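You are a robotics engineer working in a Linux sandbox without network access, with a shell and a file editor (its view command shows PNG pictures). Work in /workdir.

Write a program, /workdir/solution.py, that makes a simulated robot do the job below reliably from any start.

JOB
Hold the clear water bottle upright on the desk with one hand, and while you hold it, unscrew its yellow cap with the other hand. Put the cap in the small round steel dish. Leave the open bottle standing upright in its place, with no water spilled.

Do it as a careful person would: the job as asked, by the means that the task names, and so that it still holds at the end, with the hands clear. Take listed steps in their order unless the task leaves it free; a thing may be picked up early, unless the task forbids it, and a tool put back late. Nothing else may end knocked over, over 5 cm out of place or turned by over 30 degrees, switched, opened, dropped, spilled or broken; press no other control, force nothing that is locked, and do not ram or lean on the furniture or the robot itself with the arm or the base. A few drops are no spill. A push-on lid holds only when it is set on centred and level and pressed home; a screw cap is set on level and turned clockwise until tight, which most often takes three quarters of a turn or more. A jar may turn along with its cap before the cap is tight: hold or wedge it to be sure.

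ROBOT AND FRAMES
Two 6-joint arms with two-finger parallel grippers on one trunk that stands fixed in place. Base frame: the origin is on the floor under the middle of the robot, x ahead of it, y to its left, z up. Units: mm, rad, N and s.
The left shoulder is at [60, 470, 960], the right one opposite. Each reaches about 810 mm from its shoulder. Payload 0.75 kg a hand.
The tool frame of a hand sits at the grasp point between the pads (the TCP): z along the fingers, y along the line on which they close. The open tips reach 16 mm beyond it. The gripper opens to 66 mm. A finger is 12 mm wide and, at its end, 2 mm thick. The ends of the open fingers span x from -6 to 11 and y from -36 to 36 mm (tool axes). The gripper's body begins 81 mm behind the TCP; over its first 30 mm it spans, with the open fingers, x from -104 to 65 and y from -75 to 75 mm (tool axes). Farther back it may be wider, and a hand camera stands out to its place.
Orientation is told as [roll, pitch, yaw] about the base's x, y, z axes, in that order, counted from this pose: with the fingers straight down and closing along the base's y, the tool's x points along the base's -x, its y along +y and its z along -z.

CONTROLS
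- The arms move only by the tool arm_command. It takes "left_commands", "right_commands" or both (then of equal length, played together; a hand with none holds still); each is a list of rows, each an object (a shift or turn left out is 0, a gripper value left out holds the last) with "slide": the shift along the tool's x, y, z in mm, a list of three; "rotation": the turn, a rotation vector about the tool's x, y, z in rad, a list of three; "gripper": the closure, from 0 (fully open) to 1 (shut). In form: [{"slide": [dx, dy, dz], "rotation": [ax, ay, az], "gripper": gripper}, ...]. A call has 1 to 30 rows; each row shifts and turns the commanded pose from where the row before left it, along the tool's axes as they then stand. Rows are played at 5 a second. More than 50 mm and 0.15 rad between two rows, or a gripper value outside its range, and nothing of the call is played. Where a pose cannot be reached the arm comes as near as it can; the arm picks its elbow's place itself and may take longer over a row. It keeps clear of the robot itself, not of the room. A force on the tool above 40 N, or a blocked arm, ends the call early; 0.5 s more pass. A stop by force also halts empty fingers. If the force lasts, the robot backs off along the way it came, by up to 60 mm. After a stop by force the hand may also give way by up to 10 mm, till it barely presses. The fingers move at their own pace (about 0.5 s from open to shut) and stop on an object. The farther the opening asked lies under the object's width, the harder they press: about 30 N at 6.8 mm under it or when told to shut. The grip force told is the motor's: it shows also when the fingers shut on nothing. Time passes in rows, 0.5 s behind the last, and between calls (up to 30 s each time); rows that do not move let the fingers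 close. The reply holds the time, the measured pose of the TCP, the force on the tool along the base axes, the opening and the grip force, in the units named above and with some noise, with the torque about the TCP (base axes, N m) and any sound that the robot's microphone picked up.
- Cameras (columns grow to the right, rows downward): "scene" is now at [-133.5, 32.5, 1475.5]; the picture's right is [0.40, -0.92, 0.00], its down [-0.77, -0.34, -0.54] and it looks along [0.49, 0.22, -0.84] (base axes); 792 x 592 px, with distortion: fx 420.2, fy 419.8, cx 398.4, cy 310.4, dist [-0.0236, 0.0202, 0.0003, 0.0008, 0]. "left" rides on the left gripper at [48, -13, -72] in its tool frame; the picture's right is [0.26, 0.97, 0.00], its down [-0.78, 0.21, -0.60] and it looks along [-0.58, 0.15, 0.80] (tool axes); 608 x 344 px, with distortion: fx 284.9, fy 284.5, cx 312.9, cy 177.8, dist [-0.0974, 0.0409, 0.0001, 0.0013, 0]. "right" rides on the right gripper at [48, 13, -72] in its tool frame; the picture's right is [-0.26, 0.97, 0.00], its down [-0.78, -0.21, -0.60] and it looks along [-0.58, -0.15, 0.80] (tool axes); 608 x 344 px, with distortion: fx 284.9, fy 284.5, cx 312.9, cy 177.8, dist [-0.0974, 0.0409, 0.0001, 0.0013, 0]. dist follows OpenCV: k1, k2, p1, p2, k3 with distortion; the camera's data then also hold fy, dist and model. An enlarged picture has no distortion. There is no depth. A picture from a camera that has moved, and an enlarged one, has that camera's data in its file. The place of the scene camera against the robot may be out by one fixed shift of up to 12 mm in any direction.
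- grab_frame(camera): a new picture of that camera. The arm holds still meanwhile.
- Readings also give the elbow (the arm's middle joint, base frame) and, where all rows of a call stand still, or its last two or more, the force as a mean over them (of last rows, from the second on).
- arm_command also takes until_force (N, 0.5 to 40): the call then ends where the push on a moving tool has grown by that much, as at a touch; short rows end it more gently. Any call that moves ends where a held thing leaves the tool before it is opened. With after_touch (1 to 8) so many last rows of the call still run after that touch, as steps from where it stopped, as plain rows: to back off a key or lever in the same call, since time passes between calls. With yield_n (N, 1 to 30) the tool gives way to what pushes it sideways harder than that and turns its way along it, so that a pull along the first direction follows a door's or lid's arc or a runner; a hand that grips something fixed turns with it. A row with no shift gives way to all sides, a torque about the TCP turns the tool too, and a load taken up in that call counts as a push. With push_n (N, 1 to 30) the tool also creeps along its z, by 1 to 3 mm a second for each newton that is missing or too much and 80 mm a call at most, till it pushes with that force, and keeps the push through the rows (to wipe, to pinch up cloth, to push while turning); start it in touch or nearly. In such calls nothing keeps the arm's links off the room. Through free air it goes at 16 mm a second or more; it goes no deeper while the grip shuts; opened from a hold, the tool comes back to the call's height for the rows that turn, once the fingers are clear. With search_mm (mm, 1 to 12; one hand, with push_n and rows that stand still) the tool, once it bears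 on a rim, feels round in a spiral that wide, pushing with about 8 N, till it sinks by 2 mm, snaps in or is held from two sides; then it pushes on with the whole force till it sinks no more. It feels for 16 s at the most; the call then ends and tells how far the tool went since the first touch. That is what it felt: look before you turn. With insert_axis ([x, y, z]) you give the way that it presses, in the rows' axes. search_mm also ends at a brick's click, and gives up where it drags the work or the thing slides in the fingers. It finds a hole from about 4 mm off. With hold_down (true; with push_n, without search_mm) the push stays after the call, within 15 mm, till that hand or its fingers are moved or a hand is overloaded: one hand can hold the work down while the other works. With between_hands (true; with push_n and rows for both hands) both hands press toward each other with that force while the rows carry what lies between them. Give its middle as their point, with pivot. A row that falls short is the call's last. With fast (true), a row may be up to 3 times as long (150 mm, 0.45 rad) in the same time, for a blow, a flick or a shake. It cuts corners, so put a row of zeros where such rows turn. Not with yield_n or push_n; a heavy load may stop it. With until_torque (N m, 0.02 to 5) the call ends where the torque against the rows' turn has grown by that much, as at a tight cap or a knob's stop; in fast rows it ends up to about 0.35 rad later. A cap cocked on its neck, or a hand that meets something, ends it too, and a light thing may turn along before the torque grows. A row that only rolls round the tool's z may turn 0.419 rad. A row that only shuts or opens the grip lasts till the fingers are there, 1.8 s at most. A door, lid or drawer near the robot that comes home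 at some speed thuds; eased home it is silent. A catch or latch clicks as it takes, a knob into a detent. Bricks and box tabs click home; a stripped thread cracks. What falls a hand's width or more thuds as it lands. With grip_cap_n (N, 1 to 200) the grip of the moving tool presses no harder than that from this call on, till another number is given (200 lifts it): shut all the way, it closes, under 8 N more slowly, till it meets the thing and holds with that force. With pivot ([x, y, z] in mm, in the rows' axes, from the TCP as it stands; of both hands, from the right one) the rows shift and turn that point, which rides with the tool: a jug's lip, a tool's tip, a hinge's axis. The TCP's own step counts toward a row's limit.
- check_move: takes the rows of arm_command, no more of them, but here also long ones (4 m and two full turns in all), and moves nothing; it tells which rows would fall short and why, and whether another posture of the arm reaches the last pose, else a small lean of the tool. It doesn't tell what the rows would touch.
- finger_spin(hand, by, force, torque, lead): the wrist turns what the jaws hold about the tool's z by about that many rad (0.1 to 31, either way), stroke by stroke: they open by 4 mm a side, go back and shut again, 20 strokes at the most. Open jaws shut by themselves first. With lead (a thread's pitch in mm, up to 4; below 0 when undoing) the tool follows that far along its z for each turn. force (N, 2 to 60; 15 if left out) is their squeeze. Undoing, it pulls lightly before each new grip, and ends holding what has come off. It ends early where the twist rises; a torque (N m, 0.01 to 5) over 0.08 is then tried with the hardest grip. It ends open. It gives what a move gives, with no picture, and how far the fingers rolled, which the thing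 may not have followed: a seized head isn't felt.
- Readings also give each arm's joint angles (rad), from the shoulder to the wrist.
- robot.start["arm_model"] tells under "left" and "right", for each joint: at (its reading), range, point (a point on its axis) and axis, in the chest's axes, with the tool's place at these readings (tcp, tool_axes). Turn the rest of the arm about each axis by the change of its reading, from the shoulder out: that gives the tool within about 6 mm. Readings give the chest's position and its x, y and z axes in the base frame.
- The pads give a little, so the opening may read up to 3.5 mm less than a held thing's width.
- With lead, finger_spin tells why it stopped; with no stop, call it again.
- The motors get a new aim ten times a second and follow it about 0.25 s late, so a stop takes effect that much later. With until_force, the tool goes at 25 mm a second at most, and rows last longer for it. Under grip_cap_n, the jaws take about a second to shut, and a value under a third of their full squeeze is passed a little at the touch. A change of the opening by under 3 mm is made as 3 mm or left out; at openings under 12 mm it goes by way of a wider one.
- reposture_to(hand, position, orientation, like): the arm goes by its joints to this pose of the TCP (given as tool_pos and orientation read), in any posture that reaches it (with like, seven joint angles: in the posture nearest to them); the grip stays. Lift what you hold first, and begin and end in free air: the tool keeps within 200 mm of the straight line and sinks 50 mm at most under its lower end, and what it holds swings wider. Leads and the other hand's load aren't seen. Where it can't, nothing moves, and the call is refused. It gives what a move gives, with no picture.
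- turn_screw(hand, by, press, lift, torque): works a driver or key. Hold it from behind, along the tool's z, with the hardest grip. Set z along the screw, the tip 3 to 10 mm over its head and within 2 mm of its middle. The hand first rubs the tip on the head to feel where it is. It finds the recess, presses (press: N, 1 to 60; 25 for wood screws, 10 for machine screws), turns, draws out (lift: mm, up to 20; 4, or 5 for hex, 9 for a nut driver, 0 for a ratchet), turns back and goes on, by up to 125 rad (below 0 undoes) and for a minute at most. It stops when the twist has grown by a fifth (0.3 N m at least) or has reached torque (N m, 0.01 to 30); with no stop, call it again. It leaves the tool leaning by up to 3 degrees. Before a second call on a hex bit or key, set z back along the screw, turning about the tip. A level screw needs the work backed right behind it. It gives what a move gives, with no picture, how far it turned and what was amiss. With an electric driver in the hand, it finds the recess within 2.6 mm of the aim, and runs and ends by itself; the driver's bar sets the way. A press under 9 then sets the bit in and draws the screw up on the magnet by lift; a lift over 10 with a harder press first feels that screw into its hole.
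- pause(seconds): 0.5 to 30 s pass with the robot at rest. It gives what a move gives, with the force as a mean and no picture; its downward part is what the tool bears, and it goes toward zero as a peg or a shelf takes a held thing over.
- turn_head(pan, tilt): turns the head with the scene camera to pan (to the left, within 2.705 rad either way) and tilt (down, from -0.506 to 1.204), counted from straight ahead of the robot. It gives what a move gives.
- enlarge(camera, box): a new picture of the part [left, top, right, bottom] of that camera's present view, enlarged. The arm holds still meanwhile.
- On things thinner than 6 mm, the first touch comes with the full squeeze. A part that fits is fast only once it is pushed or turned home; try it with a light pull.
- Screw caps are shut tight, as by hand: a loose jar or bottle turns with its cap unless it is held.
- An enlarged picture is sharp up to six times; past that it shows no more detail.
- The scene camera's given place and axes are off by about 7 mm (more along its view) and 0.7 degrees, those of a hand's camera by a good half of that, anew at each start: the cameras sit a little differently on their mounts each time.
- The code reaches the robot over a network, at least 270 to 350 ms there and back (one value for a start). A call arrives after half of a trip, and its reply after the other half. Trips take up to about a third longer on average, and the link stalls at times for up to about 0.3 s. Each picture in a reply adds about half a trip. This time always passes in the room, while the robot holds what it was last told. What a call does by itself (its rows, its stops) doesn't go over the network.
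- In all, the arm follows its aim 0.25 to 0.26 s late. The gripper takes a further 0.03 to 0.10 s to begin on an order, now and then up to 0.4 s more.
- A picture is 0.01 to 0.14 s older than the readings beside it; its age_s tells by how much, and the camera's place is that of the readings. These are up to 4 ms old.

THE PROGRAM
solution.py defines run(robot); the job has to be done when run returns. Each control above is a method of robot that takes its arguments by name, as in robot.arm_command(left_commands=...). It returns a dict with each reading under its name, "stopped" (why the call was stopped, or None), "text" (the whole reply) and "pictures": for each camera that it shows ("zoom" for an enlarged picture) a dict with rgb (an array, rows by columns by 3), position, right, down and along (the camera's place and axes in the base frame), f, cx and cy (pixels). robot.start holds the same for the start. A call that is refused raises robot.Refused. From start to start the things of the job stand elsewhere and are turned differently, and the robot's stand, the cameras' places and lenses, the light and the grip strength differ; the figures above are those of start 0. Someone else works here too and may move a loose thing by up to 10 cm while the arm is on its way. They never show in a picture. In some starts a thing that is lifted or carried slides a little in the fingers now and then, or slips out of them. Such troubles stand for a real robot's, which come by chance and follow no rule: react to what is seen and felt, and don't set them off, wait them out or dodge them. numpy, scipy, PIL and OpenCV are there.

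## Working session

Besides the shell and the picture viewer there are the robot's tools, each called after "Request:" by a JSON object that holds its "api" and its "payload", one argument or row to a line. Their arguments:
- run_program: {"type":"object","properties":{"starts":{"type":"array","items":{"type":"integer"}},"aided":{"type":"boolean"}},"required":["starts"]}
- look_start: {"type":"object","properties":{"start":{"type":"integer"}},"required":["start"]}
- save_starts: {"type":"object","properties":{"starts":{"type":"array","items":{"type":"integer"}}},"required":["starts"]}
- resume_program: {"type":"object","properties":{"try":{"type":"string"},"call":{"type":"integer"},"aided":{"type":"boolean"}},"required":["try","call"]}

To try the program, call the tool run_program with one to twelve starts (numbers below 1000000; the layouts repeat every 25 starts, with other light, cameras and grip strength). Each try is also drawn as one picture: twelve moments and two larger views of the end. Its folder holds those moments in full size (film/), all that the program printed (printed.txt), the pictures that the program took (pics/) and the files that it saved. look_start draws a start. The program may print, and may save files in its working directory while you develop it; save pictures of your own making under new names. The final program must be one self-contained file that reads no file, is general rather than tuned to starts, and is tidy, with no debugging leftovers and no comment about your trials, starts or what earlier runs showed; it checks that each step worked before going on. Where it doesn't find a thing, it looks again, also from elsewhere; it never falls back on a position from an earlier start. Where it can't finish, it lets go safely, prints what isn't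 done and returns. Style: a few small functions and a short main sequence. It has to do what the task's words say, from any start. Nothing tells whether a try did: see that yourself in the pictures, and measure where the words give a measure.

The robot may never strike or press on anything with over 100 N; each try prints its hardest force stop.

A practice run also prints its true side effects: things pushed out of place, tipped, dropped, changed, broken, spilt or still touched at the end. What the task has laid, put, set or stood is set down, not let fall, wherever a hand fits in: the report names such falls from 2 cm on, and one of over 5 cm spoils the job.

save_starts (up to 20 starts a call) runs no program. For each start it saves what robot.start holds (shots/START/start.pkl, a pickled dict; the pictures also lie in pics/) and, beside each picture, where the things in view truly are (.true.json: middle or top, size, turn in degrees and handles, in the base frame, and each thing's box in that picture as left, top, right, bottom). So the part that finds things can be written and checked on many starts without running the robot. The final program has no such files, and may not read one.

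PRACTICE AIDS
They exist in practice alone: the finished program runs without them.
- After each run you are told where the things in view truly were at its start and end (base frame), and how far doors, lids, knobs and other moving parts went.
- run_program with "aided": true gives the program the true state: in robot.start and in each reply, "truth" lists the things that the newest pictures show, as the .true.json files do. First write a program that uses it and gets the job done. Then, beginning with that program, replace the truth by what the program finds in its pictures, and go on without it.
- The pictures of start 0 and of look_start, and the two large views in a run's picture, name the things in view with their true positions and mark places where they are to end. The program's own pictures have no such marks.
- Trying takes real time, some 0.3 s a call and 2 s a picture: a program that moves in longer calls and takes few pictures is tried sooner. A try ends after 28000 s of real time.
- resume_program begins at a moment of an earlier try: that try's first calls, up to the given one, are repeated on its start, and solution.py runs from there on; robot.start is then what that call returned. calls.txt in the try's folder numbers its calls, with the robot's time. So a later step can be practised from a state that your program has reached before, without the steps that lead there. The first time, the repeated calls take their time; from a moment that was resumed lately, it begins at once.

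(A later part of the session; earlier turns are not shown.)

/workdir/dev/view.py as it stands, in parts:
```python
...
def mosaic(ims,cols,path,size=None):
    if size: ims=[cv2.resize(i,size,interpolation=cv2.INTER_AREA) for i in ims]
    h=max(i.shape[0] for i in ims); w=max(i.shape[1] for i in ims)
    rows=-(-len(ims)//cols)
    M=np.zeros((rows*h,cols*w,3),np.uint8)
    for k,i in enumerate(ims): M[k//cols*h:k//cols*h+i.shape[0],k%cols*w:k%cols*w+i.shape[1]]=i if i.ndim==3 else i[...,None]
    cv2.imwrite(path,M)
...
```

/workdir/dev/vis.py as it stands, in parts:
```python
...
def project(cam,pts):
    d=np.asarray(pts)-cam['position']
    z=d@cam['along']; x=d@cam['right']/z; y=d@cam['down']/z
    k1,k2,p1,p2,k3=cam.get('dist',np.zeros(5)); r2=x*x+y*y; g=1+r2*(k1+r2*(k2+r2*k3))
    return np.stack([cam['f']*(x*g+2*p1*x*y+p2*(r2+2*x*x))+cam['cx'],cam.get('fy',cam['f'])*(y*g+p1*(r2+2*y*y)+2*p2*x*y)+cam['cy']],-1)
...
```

```bash
cd /workdir; ls; ls runs runs/009_start2/pics; cat dev/common.py; cat dev/vis.py; cat dev/view.py
```

```text
dev
pics
runs
shots
solution.py
start0
runs:
003_start0
004_start8
005_start8
006_start8
007_start8
008_start8
009_start2

runs/009_start2/pics:
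000_left.json
000_left.png
000_right.json
000_right.png
000_scene.json
000_scene.png
003_scene.json
003_scene.png
005_zoom.json
005_zoom.png
008_zoom.json
008_zoom.png
import numpy as np, cv2, pickle, warnings; warnings.simplefilter("ignore")
from scipy.spatial.transform import Rotation as Rot
R0=np.diag([-1.,1,-1])
def ori2R(o): return Rot.from_euler('xyz',o).as_matrix()@R0
def R2ori(R): return Rot.from_matrix(R@R0).as_euler('xyz')
def pose(r,h): return np.array(r[h+'_tool_pos'],float), ori2R(r[h+'_orientation'])
def proj(pic,P):
    P=np.atleast_2d(P)-pic['position']
    c=np.stack([P@pic['right'],P@pic['down'],P@pic['along']],1)
    K=np.array([[pic['f'],0,pic['cx']],[0,pic.get('fy',pic['f']),pic['cy']],[0,0,1]])
    return cv2.projectPoints(c,np.zeros(3),np.zeros(3),K,np.array(pic.get('dist',np.zeros(5)),float))[0][:,0]
def rows_to(p,R,p1,R1,step=40,turn=0.12,grip=None):
    rv=Rot.from_matrix(R.T@R1).as_rotvec()
    n=int(max(1,np.ceil(np.linalg.norm(p1-p)/step),np.ceil(np.linalg.norm(rv)/turn)))
    rows=[]
    for i in range(n):
        Ri=R@Rot.from_rotvec(rv*i/n).as_matrix()
        row={'slide':[float(v) for v in Ri.T@(p1-p)/n],'rotation':[float(v) for v in rv/n]}
        if grip is not None: row['gripper']=grip
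        rows.append(row)
    return rows
def sideR(az,pitch=0.0,flip=False):
    z=np.array([np.cos(az)*np.cos(pitch),np.sin(az)*np.cos(pitch),-np.sin(pitch)])
    y=np.array([-np.sin(az),np.cos(az),0.])
    if flip: y=-y
    return np.stack([np.cross(y,z),y,z],1)
class Arm:
    def __init__(s,start,h):
        m=start['arm_model'][h]; s.at=np.array(m['at']); s.rng=np.array(m['range']); s.pt=np.array(m['point']); s.ax=np.array(m['axis'])
        s.tcp=np.array(m['tcp']); s.R=np.array(m['tool_axes']).T; s.c=np.array(start['chest position'])
    def fk(s,q):
        R=np.eye(3); t=np.zeros(3)
        for i in range(7):
            n=np.linalg.norm(s.ax[i])
            if n<.5: continue
            Ri=Rot.from_rotvec(s.ax[i]/n*(q[i]-s.at[i])).as_matrix()
            t=t+R@(s.pt[i]-Ri@s.pt[i]); R=R@Ri
        return R@s.tcp+t+s.c, R@s.R
    def ik(s,p,R,q0):
        from scipy.optimize import least_squares
        idx=[0,1,3,4,5,6]
        def full(x):
            q=np.zeros(7); q[idx]=x; return q
        def f(x):
            pp,RR=s.fk(full(x)); return np.r_[pp-p,200*Rot.from_matrix(R.T@RR).as_rotvec()]
        lo,hi=s.rng[idx].T
        r=least_squares(f,np.clip(np.array(q0)[idx],lo+1e-3,hi-1e-3),bounds=(lo,hi))
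        return full(r.x),np.linalg.norm(r.fun)
np.set_printoptions(precision=3,suppress=True,linewidth=200)
SH={'left':np.array([60,470,960.]),'right':np.array([60,-470,960.])}
LOG=[]
def keep(tag,r):
    LOG.append((tag,r)); return r
def dump():
    pickle.dump(LOG,open('log.pkl','wb'))
class Hand:
    def __init__(s,robot,h):
        s.robot=robot; s.h=h; s.p,s.R=pose(robot.start,h); s.last=robot.start
    def show(s,tag,r):
        s.last=r
        p,R=pose(r,s.h)
        print(f"{tag:14s} t={r['time']:.1f} cmd",s.p.round(1),'err',(p-s.p).round(1),'rot',np.degrees(Rot.from_matrix(R@s.R.T).as_rotvec()).round(1),'F',r[s.h+'_wrist_force'],'T',r[s.h+'_torque'],'w',r[s.h+'_gripper_width'],r[s.h+'_gripper_force'],r['stopped'] or '', [l for l in r['text'].split('\n') if not l.startswith(('time','left_','right_','chest','head')) and 'joints allow' not in l] or '')
        keep(tag,r)
        return r
    def rows(s,rows,tag='rows',**k):
        for row in rows:
            s.p=s.p+s.R@np.array(row.get('slide',[0,0,0.])); s.R=s.R@Rot.from_rotvec(row.get('rotation',[0,0,0.])).as_matrix()
        for i in range(0,len(rows),30):
            r=s.robot.arm_command(**{s.h+'_commands':rows[i:i+30]},**k)
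        return s.show(tag,r)
    def go(s,p,R=None,step=40,turn=0.12,grip=None,tag='go',**k):
        return s.rows(rows_to(s.p,s.R,np.array(p,float),s.R if R is None else R,step,turn,grip),tag,**k)
    def repo(s,p,R,like=None):
        k={} if like is None else {'like':[float(v) for v in like]}
        r=s.robot.reposture_to(hand=s.h,position=[float(v) for v in p],orientation=[float(v) for v in R2ori(R)],**k)
        s.p=np.array(p,float); s.R=R
        return s.show('repo',r)
def truth(r):
    return {t['name']:t for t in r.get('truth',[])}
def zoom_at(robot,cam,pic,P,half,tag='zoom'):
    u=proj(pic,P)[0]; H,W=pic['rgb'].shape[:2]; hh=half*H/W
    x=np.clip(u[0],half,W-half); y=np.clip(u[1],hh,H-hh)
    return keep(tag,robot.enlarge(camera=cam,box=[int(x-half),int(y-hh),int(x+half),int(y+hh)]))
from scipy.ndimage import map_coordinates
from scipy.optimize import least_squares, minimize
FINGER_EDGES=np.array([[[-8.32,-0.14,14.0],[-25.22,4.62,-30.0]],[[-7.02,2.47,-8.0],[-17.61,5.5,-35.0]],[[-3.11,2.48,-8.0],[0.77,5.06,-30.0]],
  [[2.94,3.6,12.0],[9.77,21.05,-25.0]],[[3.04,0.24,12.0],[9.45,4.78,-25.0]],[[1.5,-0.35,16.0],[-6.5,-0.35,16.07]]])+[6.3,0,0]
def project(cam,pts):
    d=np.asarray(pts)-cam['position']
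    z=d@cam['along']; x=d@cam['right']/z; y=d@cam['down']/z
    k1,k2,p1,p2,k3=cam.get('dist',np.zeros(5)); r2=x*x+y*y; g=1+r2*(k1+r2*(k2+r2*k3))
    return np.stack([cam['f']*(x*g+2*p1*x*y+p2*(r2+2*x*x))+cam['cx'],cam.get('fy',cam['f'])*(y*g+p1*(r2+2*y*y)+2*p2*x*y)+cam['cy']],-1)
def calibrate(pic,cam,width):
    t=np.linspace(0,1,16)[:,None]
    e=FINGER_EDGES[:,None,0]*(1-t)+FINGER_EDGES[:,None,1]*t+[0,width/2,0]
    e=np.concatenate([e,e*[1,-1,1]])
    d=np.gradient(project(cam,e),axis=1); nrm=d[...,::-1]*[1,-1]/np.linalg.norm(d,axis=2,keepdims=True)
    grey=np.log(pic['rgb'].mean(2)+10)
    def score(shifts,gx,gy):
        u=project(cam,e-shifts[:,None,None]); at=[u[...,1],u[...,0]]
        g=map_coordinates(gx,at,order=1)*nrm[...,0]+map_coordinates(gy,at,order=1)*nrm[...,1]
        return np.abs(np.tanh(g/0.04).mean(2)).mean(1)
    best=np.zeros(3)
    for blur,step,n in((2.0,1.0,12),(1.0,0.3,4),(0.8,0.1,3)):
        g=cv2.GaussianBlur(grey,(0,0),blur); gy,gx=np.gradient(g)
        if blur<1.5: gx=gx/3; gy=gy/3
        a=np.arange(-n,n+1)*step; S=best+np.stack(np.meshgrid(a,a,a),-1).reshape(-1,3)
        sc=score(S,gx,gy); best=S[sc.argmax()]
    return best,sc.max()
CAP_PROFILE=np.array([(14.05,0),(14.75,-0.6),(15.3,-1.5),(15.65,-3),(15.75,-12.5),(15.5,-18.45)])
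ANG=np.linspace(0,2*np.pi,48,endpoint=False); DIRS=np.stack([np.cos(ANG),np.sin(ANG)],1)
def yellow(rgb):
    rgb=cv2.GaussianBlur(rgb,(0,0),0.8)
    h=cv2.cvtColor(rgb,cv2.COLOR_RGB2HSV); y=rgb[...,:2].min(2).astype(int)-rgb[...,2]
    return ((h[...,0]>=19)&(h[...,0]<=36)&(h[...,1]>70)&(y>45)).astype(np.uint8)
def rings(top,axis,prof):
    a=np.cross(axis,[0.3,0.8,0.5]); a/=np.linalg.norm(a); b=np.cross(axis,a)
    return (top+prof[:,1,None,None]*axis+prof[:,0,None,None]*(DIRS[:,:1]*a+DIRS[:,1:]*b)).reshape(-1,3)
def fit_cap(cam,mask,top,axis,prof=CAP_PROFILE):
    y,x=np.nonzero(mask); hull=cv2.convexHull(np.stack([x,y],1).astype(np.float32))[:,0]
    obs=(hull@DIRS.T).max(0)+0.4
    a=np.cross(axis,[0.3,0.8,0.5]); a/=np.linalg.norm(a); b=np.cross(axis,a)
    scale=cam['f']/np.linalg.norm(top-cam['position'])
    def ax(v): w=axis+v[3]*a+v[4]*b; return w/np.linalg.norm(w)
    def res(v): return np.r_[((project(cam,rings(v[:3],ax(v),prof))@DIRS.T).max(0)-obs)/scale,v[3:]*1.5]
    v=np.r_[top,0,0]; xs=[1,1,1,.03,.03]
    v=least_squares(res,v,x_scale=xs,loss='soft_l1').x
    r=least_squares(res,v,x_scale=xs,loss='cauchy',f_scale=.15)
    return r.x[:3],ax(r.x),np.percentile(np.abs(r.fun[:-2]),75)
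class Eye:
    def __init__(s,robot,h):
        s.robot=robot; s.h=h; st=robot.start; p=st['pictures'][h]; P,R=pose(st,h)
        s.given=R.T@(p['position']-P)
        s.cam={k:v for k,v in p.items() if k!='rgb'}; s.cam['position']=np.array([48,-13 if h=='left' else 13,-72.])
        for k in('right','down','along'): s.cam[k]=R.T@p[k]
        b,sc=calibrate(p,s.cam,66.); s.cam['position']=s.cam['position']+b; print('calib',h,b,sc)
    def toolpose(s,p):
        M=lambda c:np.stack([c['right'],c['down'],c['along']],1)
        R=Rot.from_matrix(M(p)@M(s.cam).T).as_matrix(); return p['position']-R@s.given,R
    def cap(s,P,R,top,prof=CAP_PROFILE,tag='cap'):
        t=R.T@(top-P); u=project(s.cam,t+R.T@[0,0,-9]); d=np.linalg.norm(t-s.cam['position'])
        hw=min(300,max(51,s.cam['f']*(30/d+.09)*608/344)); hh=hw*344/608
        x=np.clip(u[0],hw,608-hw); y=np.clip(u[1],hh,344-hh)
        r=keep(tag,s.robot.enlarge(camera=s.h,box=[int(x-hw),int(y-hh),int(x+hw),int(y+hh)])); z=r['pictures']['zoom']
        P,R=s.toolpose(z)
        cam={k:s.cam[k] for k in('position','right','down','along')}; cam.update(f=z['f'],cx=z['cx'],cy=z['cy'])
        m=cv2.morphologyEx(yellow(z['rgb']),cv2.MORPH_OPEN,np.ones((3,3),np.uint8))
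        k=int(z['f']/d*3)|1
        n,lab,st,c=cv2.connectedComponentsWithStats(cv2.dilate(m,np.ones((k,k),np.uint8)))
        m=m*(lab==1+st[1:,4].argmax())
        t,a,e=fit_cap(cam,m,R.T@(top-P),R[2],prof)
        im=z['rgb'][...,::-1].copy()
        for q in project(cam,rings(t,a,prof[[0,-2,-1]])): cv2.circle(im,tuple(np.round(q).astype(int)),1,(0,0,255),-1)
        cv2.imwrite(f'fit_{len(LOG):03d}.png',im)
        T=truth(r); 
        print(f'  {tag} {s.h}: tool',t.round(1),'read',(P+R@t).round(1),'axis',np.degrees(R@a)[:2].round(1),'res',round(e,2),tr(r))
        return P+R@t,R@a,t
def tr(r):
    T=truth(r); return ' '.join(f"{n[0]}{T[n]['centre']} y{T[n]['yaw']} t{T[n]['tilt']}" for n in('water bottle','lid') if n in T)
def settle(H,p,R=None,tol=(1,1,1.5),n=8,tag='settle'):
    for i in range(n):
        P,RR=pose(H.last,H.h); e=p-P
        if (np.abs(e)<tol).all(): break
        H.go(H.p+e,tag=tag)
import cv2,numpy as np
def mosaic(ims,cols,path,size=None):
    if size: ims=[cv2.resize(i,size,interpolation=cv2.INTER_AREA) for i in ims]
    h=max(i.shape[0] for i in ims); w=max(i.shape[1] for i in ims)
    rows=-(-len(ims)//cols)
    M=np.zeros((rows*h,cols*w,3),np.uint8)
    for k,i in enumerate(ims): M[k//cols*h:k//cols*h+i.shape[0],k%cols*w:k%cols*w+i.shape[1]]=i if i.ndim==3 else i[...,None]
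    cv2.imwrite(path,M)
if __name__=='__main__':
    import sys
    cols=int(sys.argv[1]); sc=float(sys.argv[2])
    ims=[]
    for f in sys.argv[3:]:
        i=cv2.imread(f); i=cv2.resize(i,None,fx=sc,fy=sc,interpolation=cv2.INTER_AREA)
        cv2.putText(i,'/'.join(f.split('/')[-3::2]),(3,14),0,0.5,(0,255,255),1); ims.append(i)
    mosaic(ims,cols,'/tmp/a.png')
```

```bash
cd /workdir; python3 dev/view.py 2 1.0 runs/009_start2/pics/003_scene.png runs/009_start2/pics/000_scene.png runs/009_start2/pics/005_zoom.png runs/009_start2/pics/008_zoom.png; cat solution.py | tail -60
```

```text
    v=np.r_[top,0,0]; xs=[1,1,1,.03,.03]
    v=least_squares(res,v,x_scale=xs,loss='soft_l1').x
    r=least_squares(res,v,x_scale=xs,loss='cauchy',f_scale=.15)
    return r.x[:3],ax(r.x),np.percentile(np.abs(r.fun[:-2]),75)
class Eye:
    def __init__(s,robot,h):
        s.robot=robot; s.h=h; st=robot.start; p=st['pictures'][h]; P,R=pose(st,h)
        s.given=R.T@(p['position']-P)
        s.cam={k:v for k,v in p.items() if k!='rgb'}; s.cam['position']=np.array([48,-13 if h=='left' else 13,-72.])
        for k in('right','down','along'): s.cam[k]=R.T@p[k]
        b,sc=calibrate(p,s.cam,66.); s.cam['position']=s.cam['position']+b; print('calib',h,b,sc)
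    def toolpose(s,p):
        M=lambda c:np.stack([c['right'],c['down'],c['along']],1)
        R=Rot.from_matrix(M(p)@M(s.cam).T).as_matrix(); return p['position']-R@s.given,R
    def cap(s,P,R,top,prof=CAP_PROFILE,tag='cap'):
        t=R.T@(top-P); u=project(s.cam,t+R.T@[0,0,-9]); d=np.linalg.norm(t-s.cam['position'])
        hw=min(300,max(51,s.cam['f']*(30/d+.09)*608/344)); hh=hw*344/608
        x=np.clip(u[0],hw,608-hw); y=np.clip(u[1],hh,344-hh)
        r=keep(tag,s.robot.enlarge(camera=s.h,box=[int(x-hw),int(y-hh),int(x+hw),int(y+hh)])); z=r['pictures']['zoom']
        P,R=s.toolpose(z)
        cam={k:s.cam[k] for k in('position','right','down','along')}; cam.update(f=z['f'],cx=z['cx'],cy=z['cy'])
        m=cv2.morphologyEx(yellow(z['rgb']),cv2.MORPH_OPEN,np.ones((3,3),np.uint8))
        k=int(z['f']/d*3)|1
        n,lab,st,c=cv2.connectedComponentsWithStats(cv2.dilate(m,np.ones((k,k),np.uint8)))
        m=m*(lab==1+st[1:,4].argmax())
        t,a,e=fit_cap(cam,m,R.T@(top-P),R[2],prof)
        im=z['rgb'][...,::-1].copy()
        for q in project(cam,rings(t,a,prof[[0,-2,-1]])): cv2.circle(im,tuple(np.round(q).astype(int)),1,(0,0,255),-1)
        cv2.imwrite(f'fit_{len(LOG):03d}.png',im)
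        T=truth(r); 
        print(f'  {tag} {s.h}: tool',t.round(1),'read',(P+R@t).round(1),'axis',np.degrees(R@a)[:2].round(1),'res',round(e,2),tr(r))
        return P+R@t,R@a,t
def tr(r):
    T=truth(r); return ' '.join(f"{n[0]}{T[n]['centre']} y{T[n]['yaw']} t{T[n]['tilt']}" for n in('water bottle','lid') if n in T)
def settle(H,p,R=None,tol=(1,1,1.5),n=8,tag='settle'):
    for i in range(n):
        P,RR=pose(H.last,H.h); e=p-P
        if (np.abs(e)<tol).all(): break
        H.go(H.p+e,tag=tag)
def run(robot):
    s=robot.start; keep('start',s)
    L=Hand(robot,'left'); T=Hand(robot,'right'); EL=Eye(robot,'left'); ER=Eye(robot,'right')
    L.go([250,400,1100.],sideR(0,np.pi/2))
    r=robot.turn_head(pan=0,tilt=0.85); print(r['text']); print(r['pictures'].keys())
    sc=keep('scene',robot.grab_frame(camera='scene'))['pictures']['scene']
    for yaw in (0,1.57):
        T.go([330,-200,1100.],sideR(yaw,np.pi/2))
        r=zoom_at(robot,'scene',sc,np.array([330,-200,1200.]),200)
    d=np.array(truth(s)['steel screw dish']['centre'])
    zoom_at(robot,'scene',sc,d,66)
    L.repo(np.array([250,130,1150.]),sideR(-1.1,0.5))
    for yaw in (0.45,2.0):
        T.go([380,-170,1100.],sideR(yaw,np.pi/2))
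        keep('l',robot.grab_frame(camera='left'))
    T.go([d[0]+30,d[1]-30,1060.],sideR(2.3,np.pi/2-.2))
    for z in (950,880):
        T.go([d[0]+20,d[1]-20,z],sideR(2.3,np.pi/2))
        r=keep('r',robot.grab_frame(camera='right'))
        zoom_at(robot,'right',r['pictures']['right'],d,140)
    dump()
```

View /tmp/a.png

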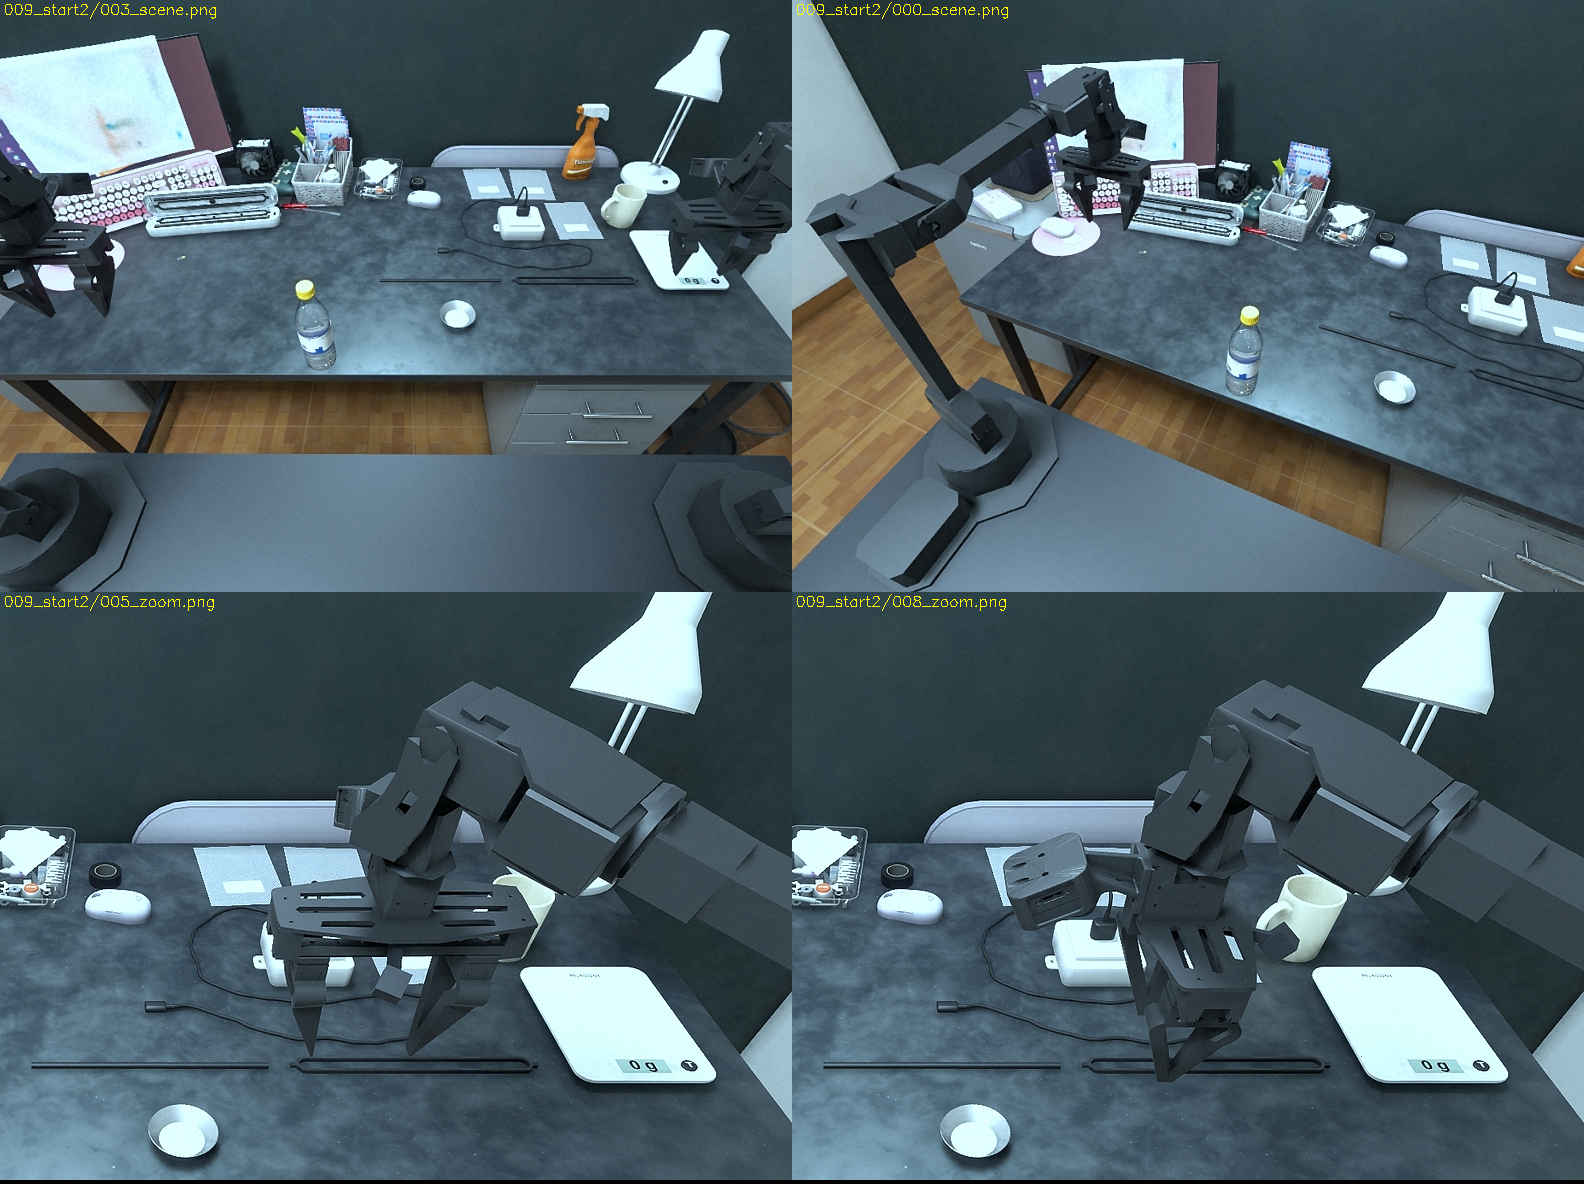

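```bash
cd /workdir; cat > /tmp/d1.py <<'E'
import sys,pickle,json,numpy as np,cv2
sys.path.insert(0,'dev')
from common import *
from view import mosaic
ims=[]
for s in range(40):
    st=pickle.load(open(f'shots/{s}/start.pkl','rb'))
    if s<3: print(st['chest position'],st['arm_model']['left']['point'][:2],st['arm_model']['right']['point'][:2],st['left_gripper_width'])
    for c in ('left','right'):
        T=json.load(open(f'shots/{s}/pics/000_{c}.true.json'))
        T=T if isinstance(T,list) else T.get('things',T)
        for t in T:
            if 'dish' in t['name']:
                b=t['box']; p=st['pictures'][c]
                if b[2]-b[0]<20: continue
                u=((b[0]+b[2])/2,(b[1]+b[3])/2); h=int(max(b[2]-b[0],b[3]-b[1])*.8)
                im=cv2.getRectSubPix(p['rgb'][...,::-1].copy(),(2*h,2*h),u); im=cv2.resize(im,(200,200),interpolation=cv2.INTER_CUBIC)
                cv2.putText(im,f'{s}{c[0]} {b[2]-b[0]}',(2,14),0,.5,(0,255,255),1); ims.append(im)
print(len(ims))
mosaic(ims[:48],8,'/tmp/a.png')
S=set()
for s in range(40):
    st=pickle.load(open(f'shots/{s}/start.pkl','rb'))
    S.add((tuple(np.round(np.array(st['arm_model']['left']['point'][1])+st['chest position'])),round(st['left_gripper_width']),round(st['right_gripper_width'])))
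print(S)
E
python3 /tmp/d1.py
```

```text
[0.2, -0.0, 960.3] [[60.0, 470.0, -48.0], [60.0, 470.0, 0.0]] [[60.0, -470.0, -48.1], [60.0, -470.0, 0.0]] 65.9
[0.1, 0.0, 960.1] [[60.0, 470.0, -48.0], [60.0, 470.0, 0.0]] [[60.0, -470.0, -48.1], [60.0, -470.0, 0.0]] 65.9
[0.0, -0.0, 960.0] [[60.0, 470.0, -48.0], [60.0, 470.0, 0.0]] [[60.0, -470.0, -48.1], [60.0, -470.0, 0.0]] 66.0Traceback (most recent call last):
  File "/tmp/d1.py", line 14, in <module>
    b=t['box']; p=st['pictures'][c]
      ~^^^^^^^
KeyError: 'box'
```

View /tmp/a.png

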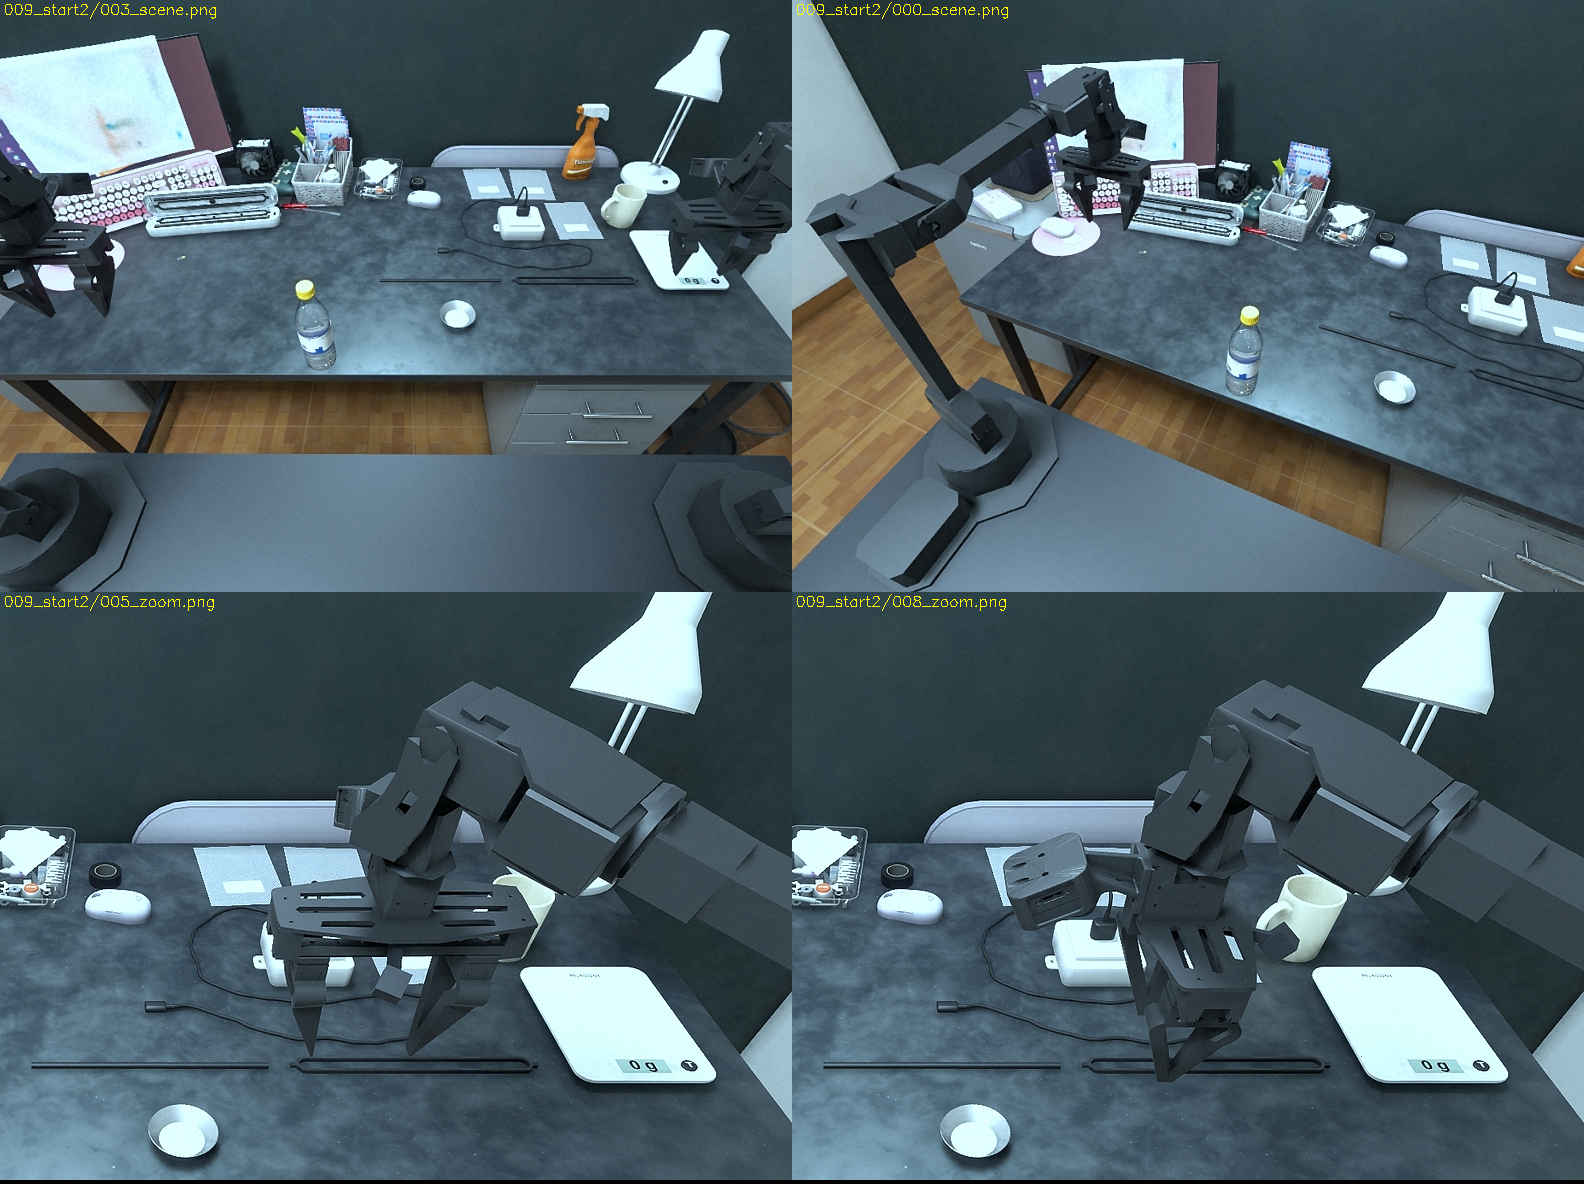

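```bash
cd /workdir; cat shots/0/pics/000_right.true.json | head -c 1500; echo; grep -l dish shots/*/pics/000_right.true.json | wc -l; grep -l dish shots/*/pics/000_scene.true.json | wc -l;  cat shots/0/pics/000_scene.true.json | tr -d ' \n' | head -c 2500
```

```text
{"time_s": 0.0, "things": [{"name": "water bottle", "centre": [367.0, 83.0, 856.0], "size": [64.0, 64.0, 213.0], "yaw": 75.0, "tilt": 0, "foot_top_z": [750.0, 963.0], "box": [414, 48, 552, 110]}, {"name": "lid", "centre": [367.0, 83.0, 960.0], "size": [32.0, 32.0, 13.0], "yaw": 75.0, "tilt": 0, "foot_top_z": [953.0, 966.0]}, {"name": "steel screw dish", "centre": [480.0, -180.0, 760.0], "size": [80.0, 76.0, 20.0], "yaw": -90.0, "tilt": 0, "foot_top_z": [750.0, 770.0], "box": [262, 174, 311, 214]}]}
37
37
{"time_s":0.0,"things":[{"name":"waterbottle","centre":[367.0,83.0,856.0],"size":[64.0,64.0,213.0],"yaw":75.0,"tilt":0,"foot_top_z":[750.0,963.0],"box":[457,240,501,320]},{"name":"lid","centre":[367.0,83.0,960.0],"size":[32.0,32.0,13.0],"yaw":75.0,"tilt":0,"foot_top_z":[953.0,966.0],"box":[481,230,502,249]},{"name":"steelscrewdish","centre":[480.0,-180.0,760.0],"size":[80.0,76.0,20.0],"yaw":-90.0,"tilt":0,"foot_top_z":[750.0,770.0],"box":[594,290,635,323]}]}
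```

```bash
cd /workdir; sed -i "s/if 'dish' in t\['name'\]:/if 'dish' in t['name'] and 'box' in t:/" /tmp/d1.py; python3 /tmp/d1.py
```

```text
[0.2, -0.0, 960.3] [[60.0, 470.0, -48.0], [60.0, 470.0, 0.0]] [[60.0, -470.0, -48.1], [60.0, -470.0, 0.0]] 65.9
[0.1, 0.0, 960.1] [[60.0, 470.0, -48.0], [60.0, 470.0, 0.0]] [[60.0, -470.0, -48.1], [60.0, -470.0, 0.0]] 65.9
[0.0, -0.0, 960.0] [[60.0, 470.0, -48.0], [60.0, 470.0, 0.0]] [[60.0, -470.0, -48.1], [60.0, -470.0, 0.0]] 66.0
63
{((np.float64(60.0), np.float64(470.0), np.float64(960.0)), 66, 66)}
```

View /tmp/a.png

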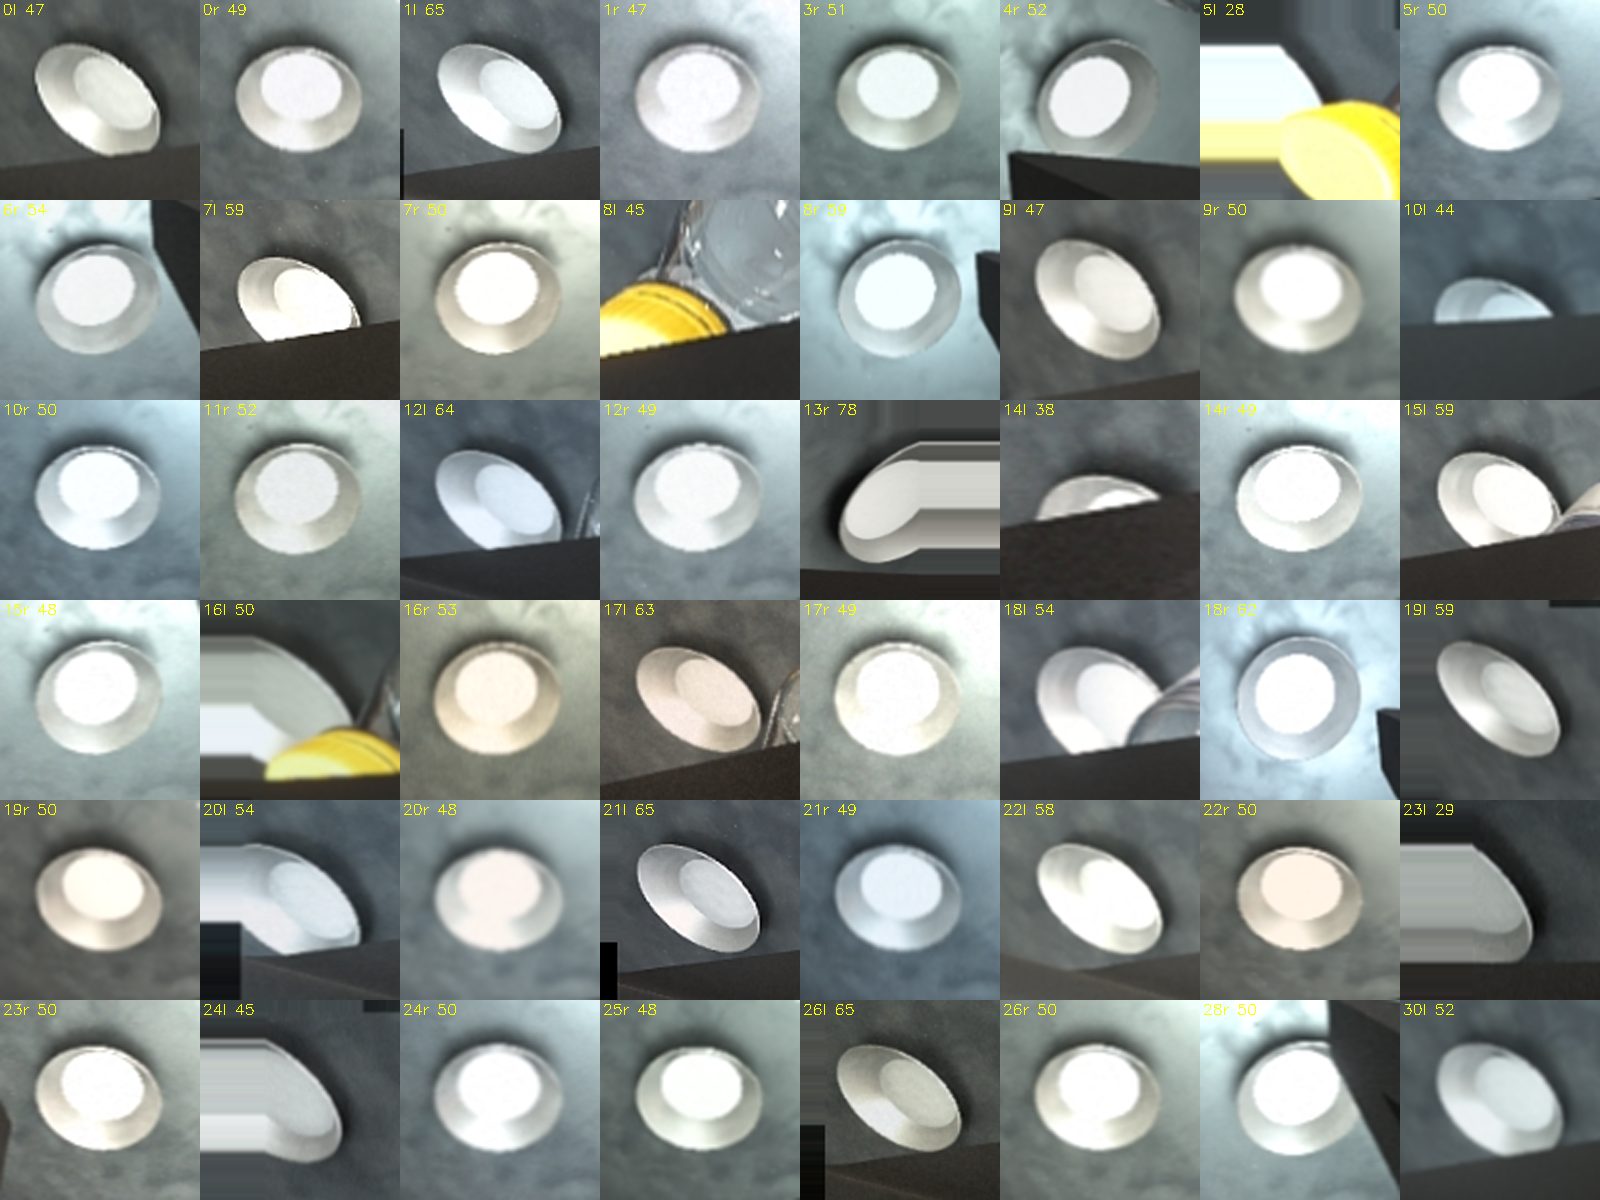

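```bash
cd /workdir; cat > /tmp/d2.py <<'E'
import sys,pickle,json,numpy as np,cv2,time
sys.path.insert(0,'dev')
from scipy.ndimage import map_coordinates
from scipy.optimize import minimize
from vis import project
def edge_scorer(pic,curves,blur):
    grey=cv2.GaussianBlur(np.log(pic['rgb'].mean(2)+10),(0,0),blur)
    slopes=np.gradient(grey)
    def score(shifts,curves=curves):
        px=project(pic,curves+shifts[:,None,None])
        al=np.gradient(px,axis=2); al/=np.linalg.norm(al,axis=3,keepdims=True)
        gy,gx=(map_coordinates(g,[px[...,1],px[...,0]],order=1) for g in slopes)
        ac=gx*al[...,1]-gy*al[...,0]
        return np.abs((ac/(np.hypot(gx,gy)+.03)).mean(2)).mean(1)
    return score
def circ(r,z,arcs=6,n=6):
    a=np.linspace(0,2*np.pi,arcs*n,endpoint=False)
    return np.stack([r*np.cos(a),r*np.sin(a),z+0*a],1).reshape(arcs,n,3)
def dish(r1=38,r2=25,h=19): return np.concatenate([circ(r1,20),circ(r2,20-h)])
out=[]
for s in range(40):
    st=pickle.load(open(f'shots/{s}/start.pkl','rb'))
    for c in ('right','left','scene'):
        T=[t for t in json.load(open(f'shots/{s}/pics/000_{c}.true.json'))['things'] if 'dish' in t['name'] and 'box' in t]
        if not T: continue
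        p=st['pictures'][c]; C=np.r_[T[0]['centre'][:2],750]
        sc=edge_scorer(p,dish(),1.0)
        a=np.arange(-45,46,1.5); S=C+np.stack(np.meshgrid(a,a,[0]),-1).reshape(-1,3)
        v=sc(S); b=S[v.argmax()]
        f=lambda x:-sc(np.array([[x[0],x[1],750]]),dish(*x[2:]))[0]
        r=minimize(f,np.r_[b[:2],38,25,19],method='Nelder-Mead',options=dict(initial_simplex=np.r_[b[:2],38,25,19]+np.r_[np.zeros((1,5)),np.eye(5)]))
        out.append((c,-r.fun,*r.x[2:]))
for c in ('right','left','scene'):
    A=np.array([o[1:] for o in out if o[0]==c]); A=A[A[:,0]>np.median(A[:,0])*.9]
    print(c,len(A),np.median(A,0).round(2),A.std(0).round(2))
E
python3 /tmp/d2.py
```

```text
Traceback (most recent call last):
  File "/tmp/d2.py", line 5, in <module>
    from vis import project
  File "/workdir/dev/vis.py", line 3, in <module>
    FINGER_EDGES=np.array([[[-8.32,-0.14,14.0],[-25.22,4.62,-30.0]],[[-7.02,2.47,-8.0],[-17.61,5.5,-35.0]],[[-3.11,2.48,-8.0],[0.77,5.06,-30.0]],
                 ^^
NameError: name 'np' is not defined
```

```bash
cd /workdir; sed -i 's/^from vis import project/exec(open("dev\/vis.py").read())/' /tmp/d2.py; python3 /tmp/d2.py; nproc
```

```text
right 30 [ 0.71 39.08 27.2  18.5 ] [0.05 1.36 0.76 2.74]
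left 15 [ 0.75 39.59 25.66 17.45] [0.06 1.05 1.06 1.84]
scene 36 [ 0.82 39.65 26.51 17.9 ] [0.03 0.66 0.51 1.04]
2
```

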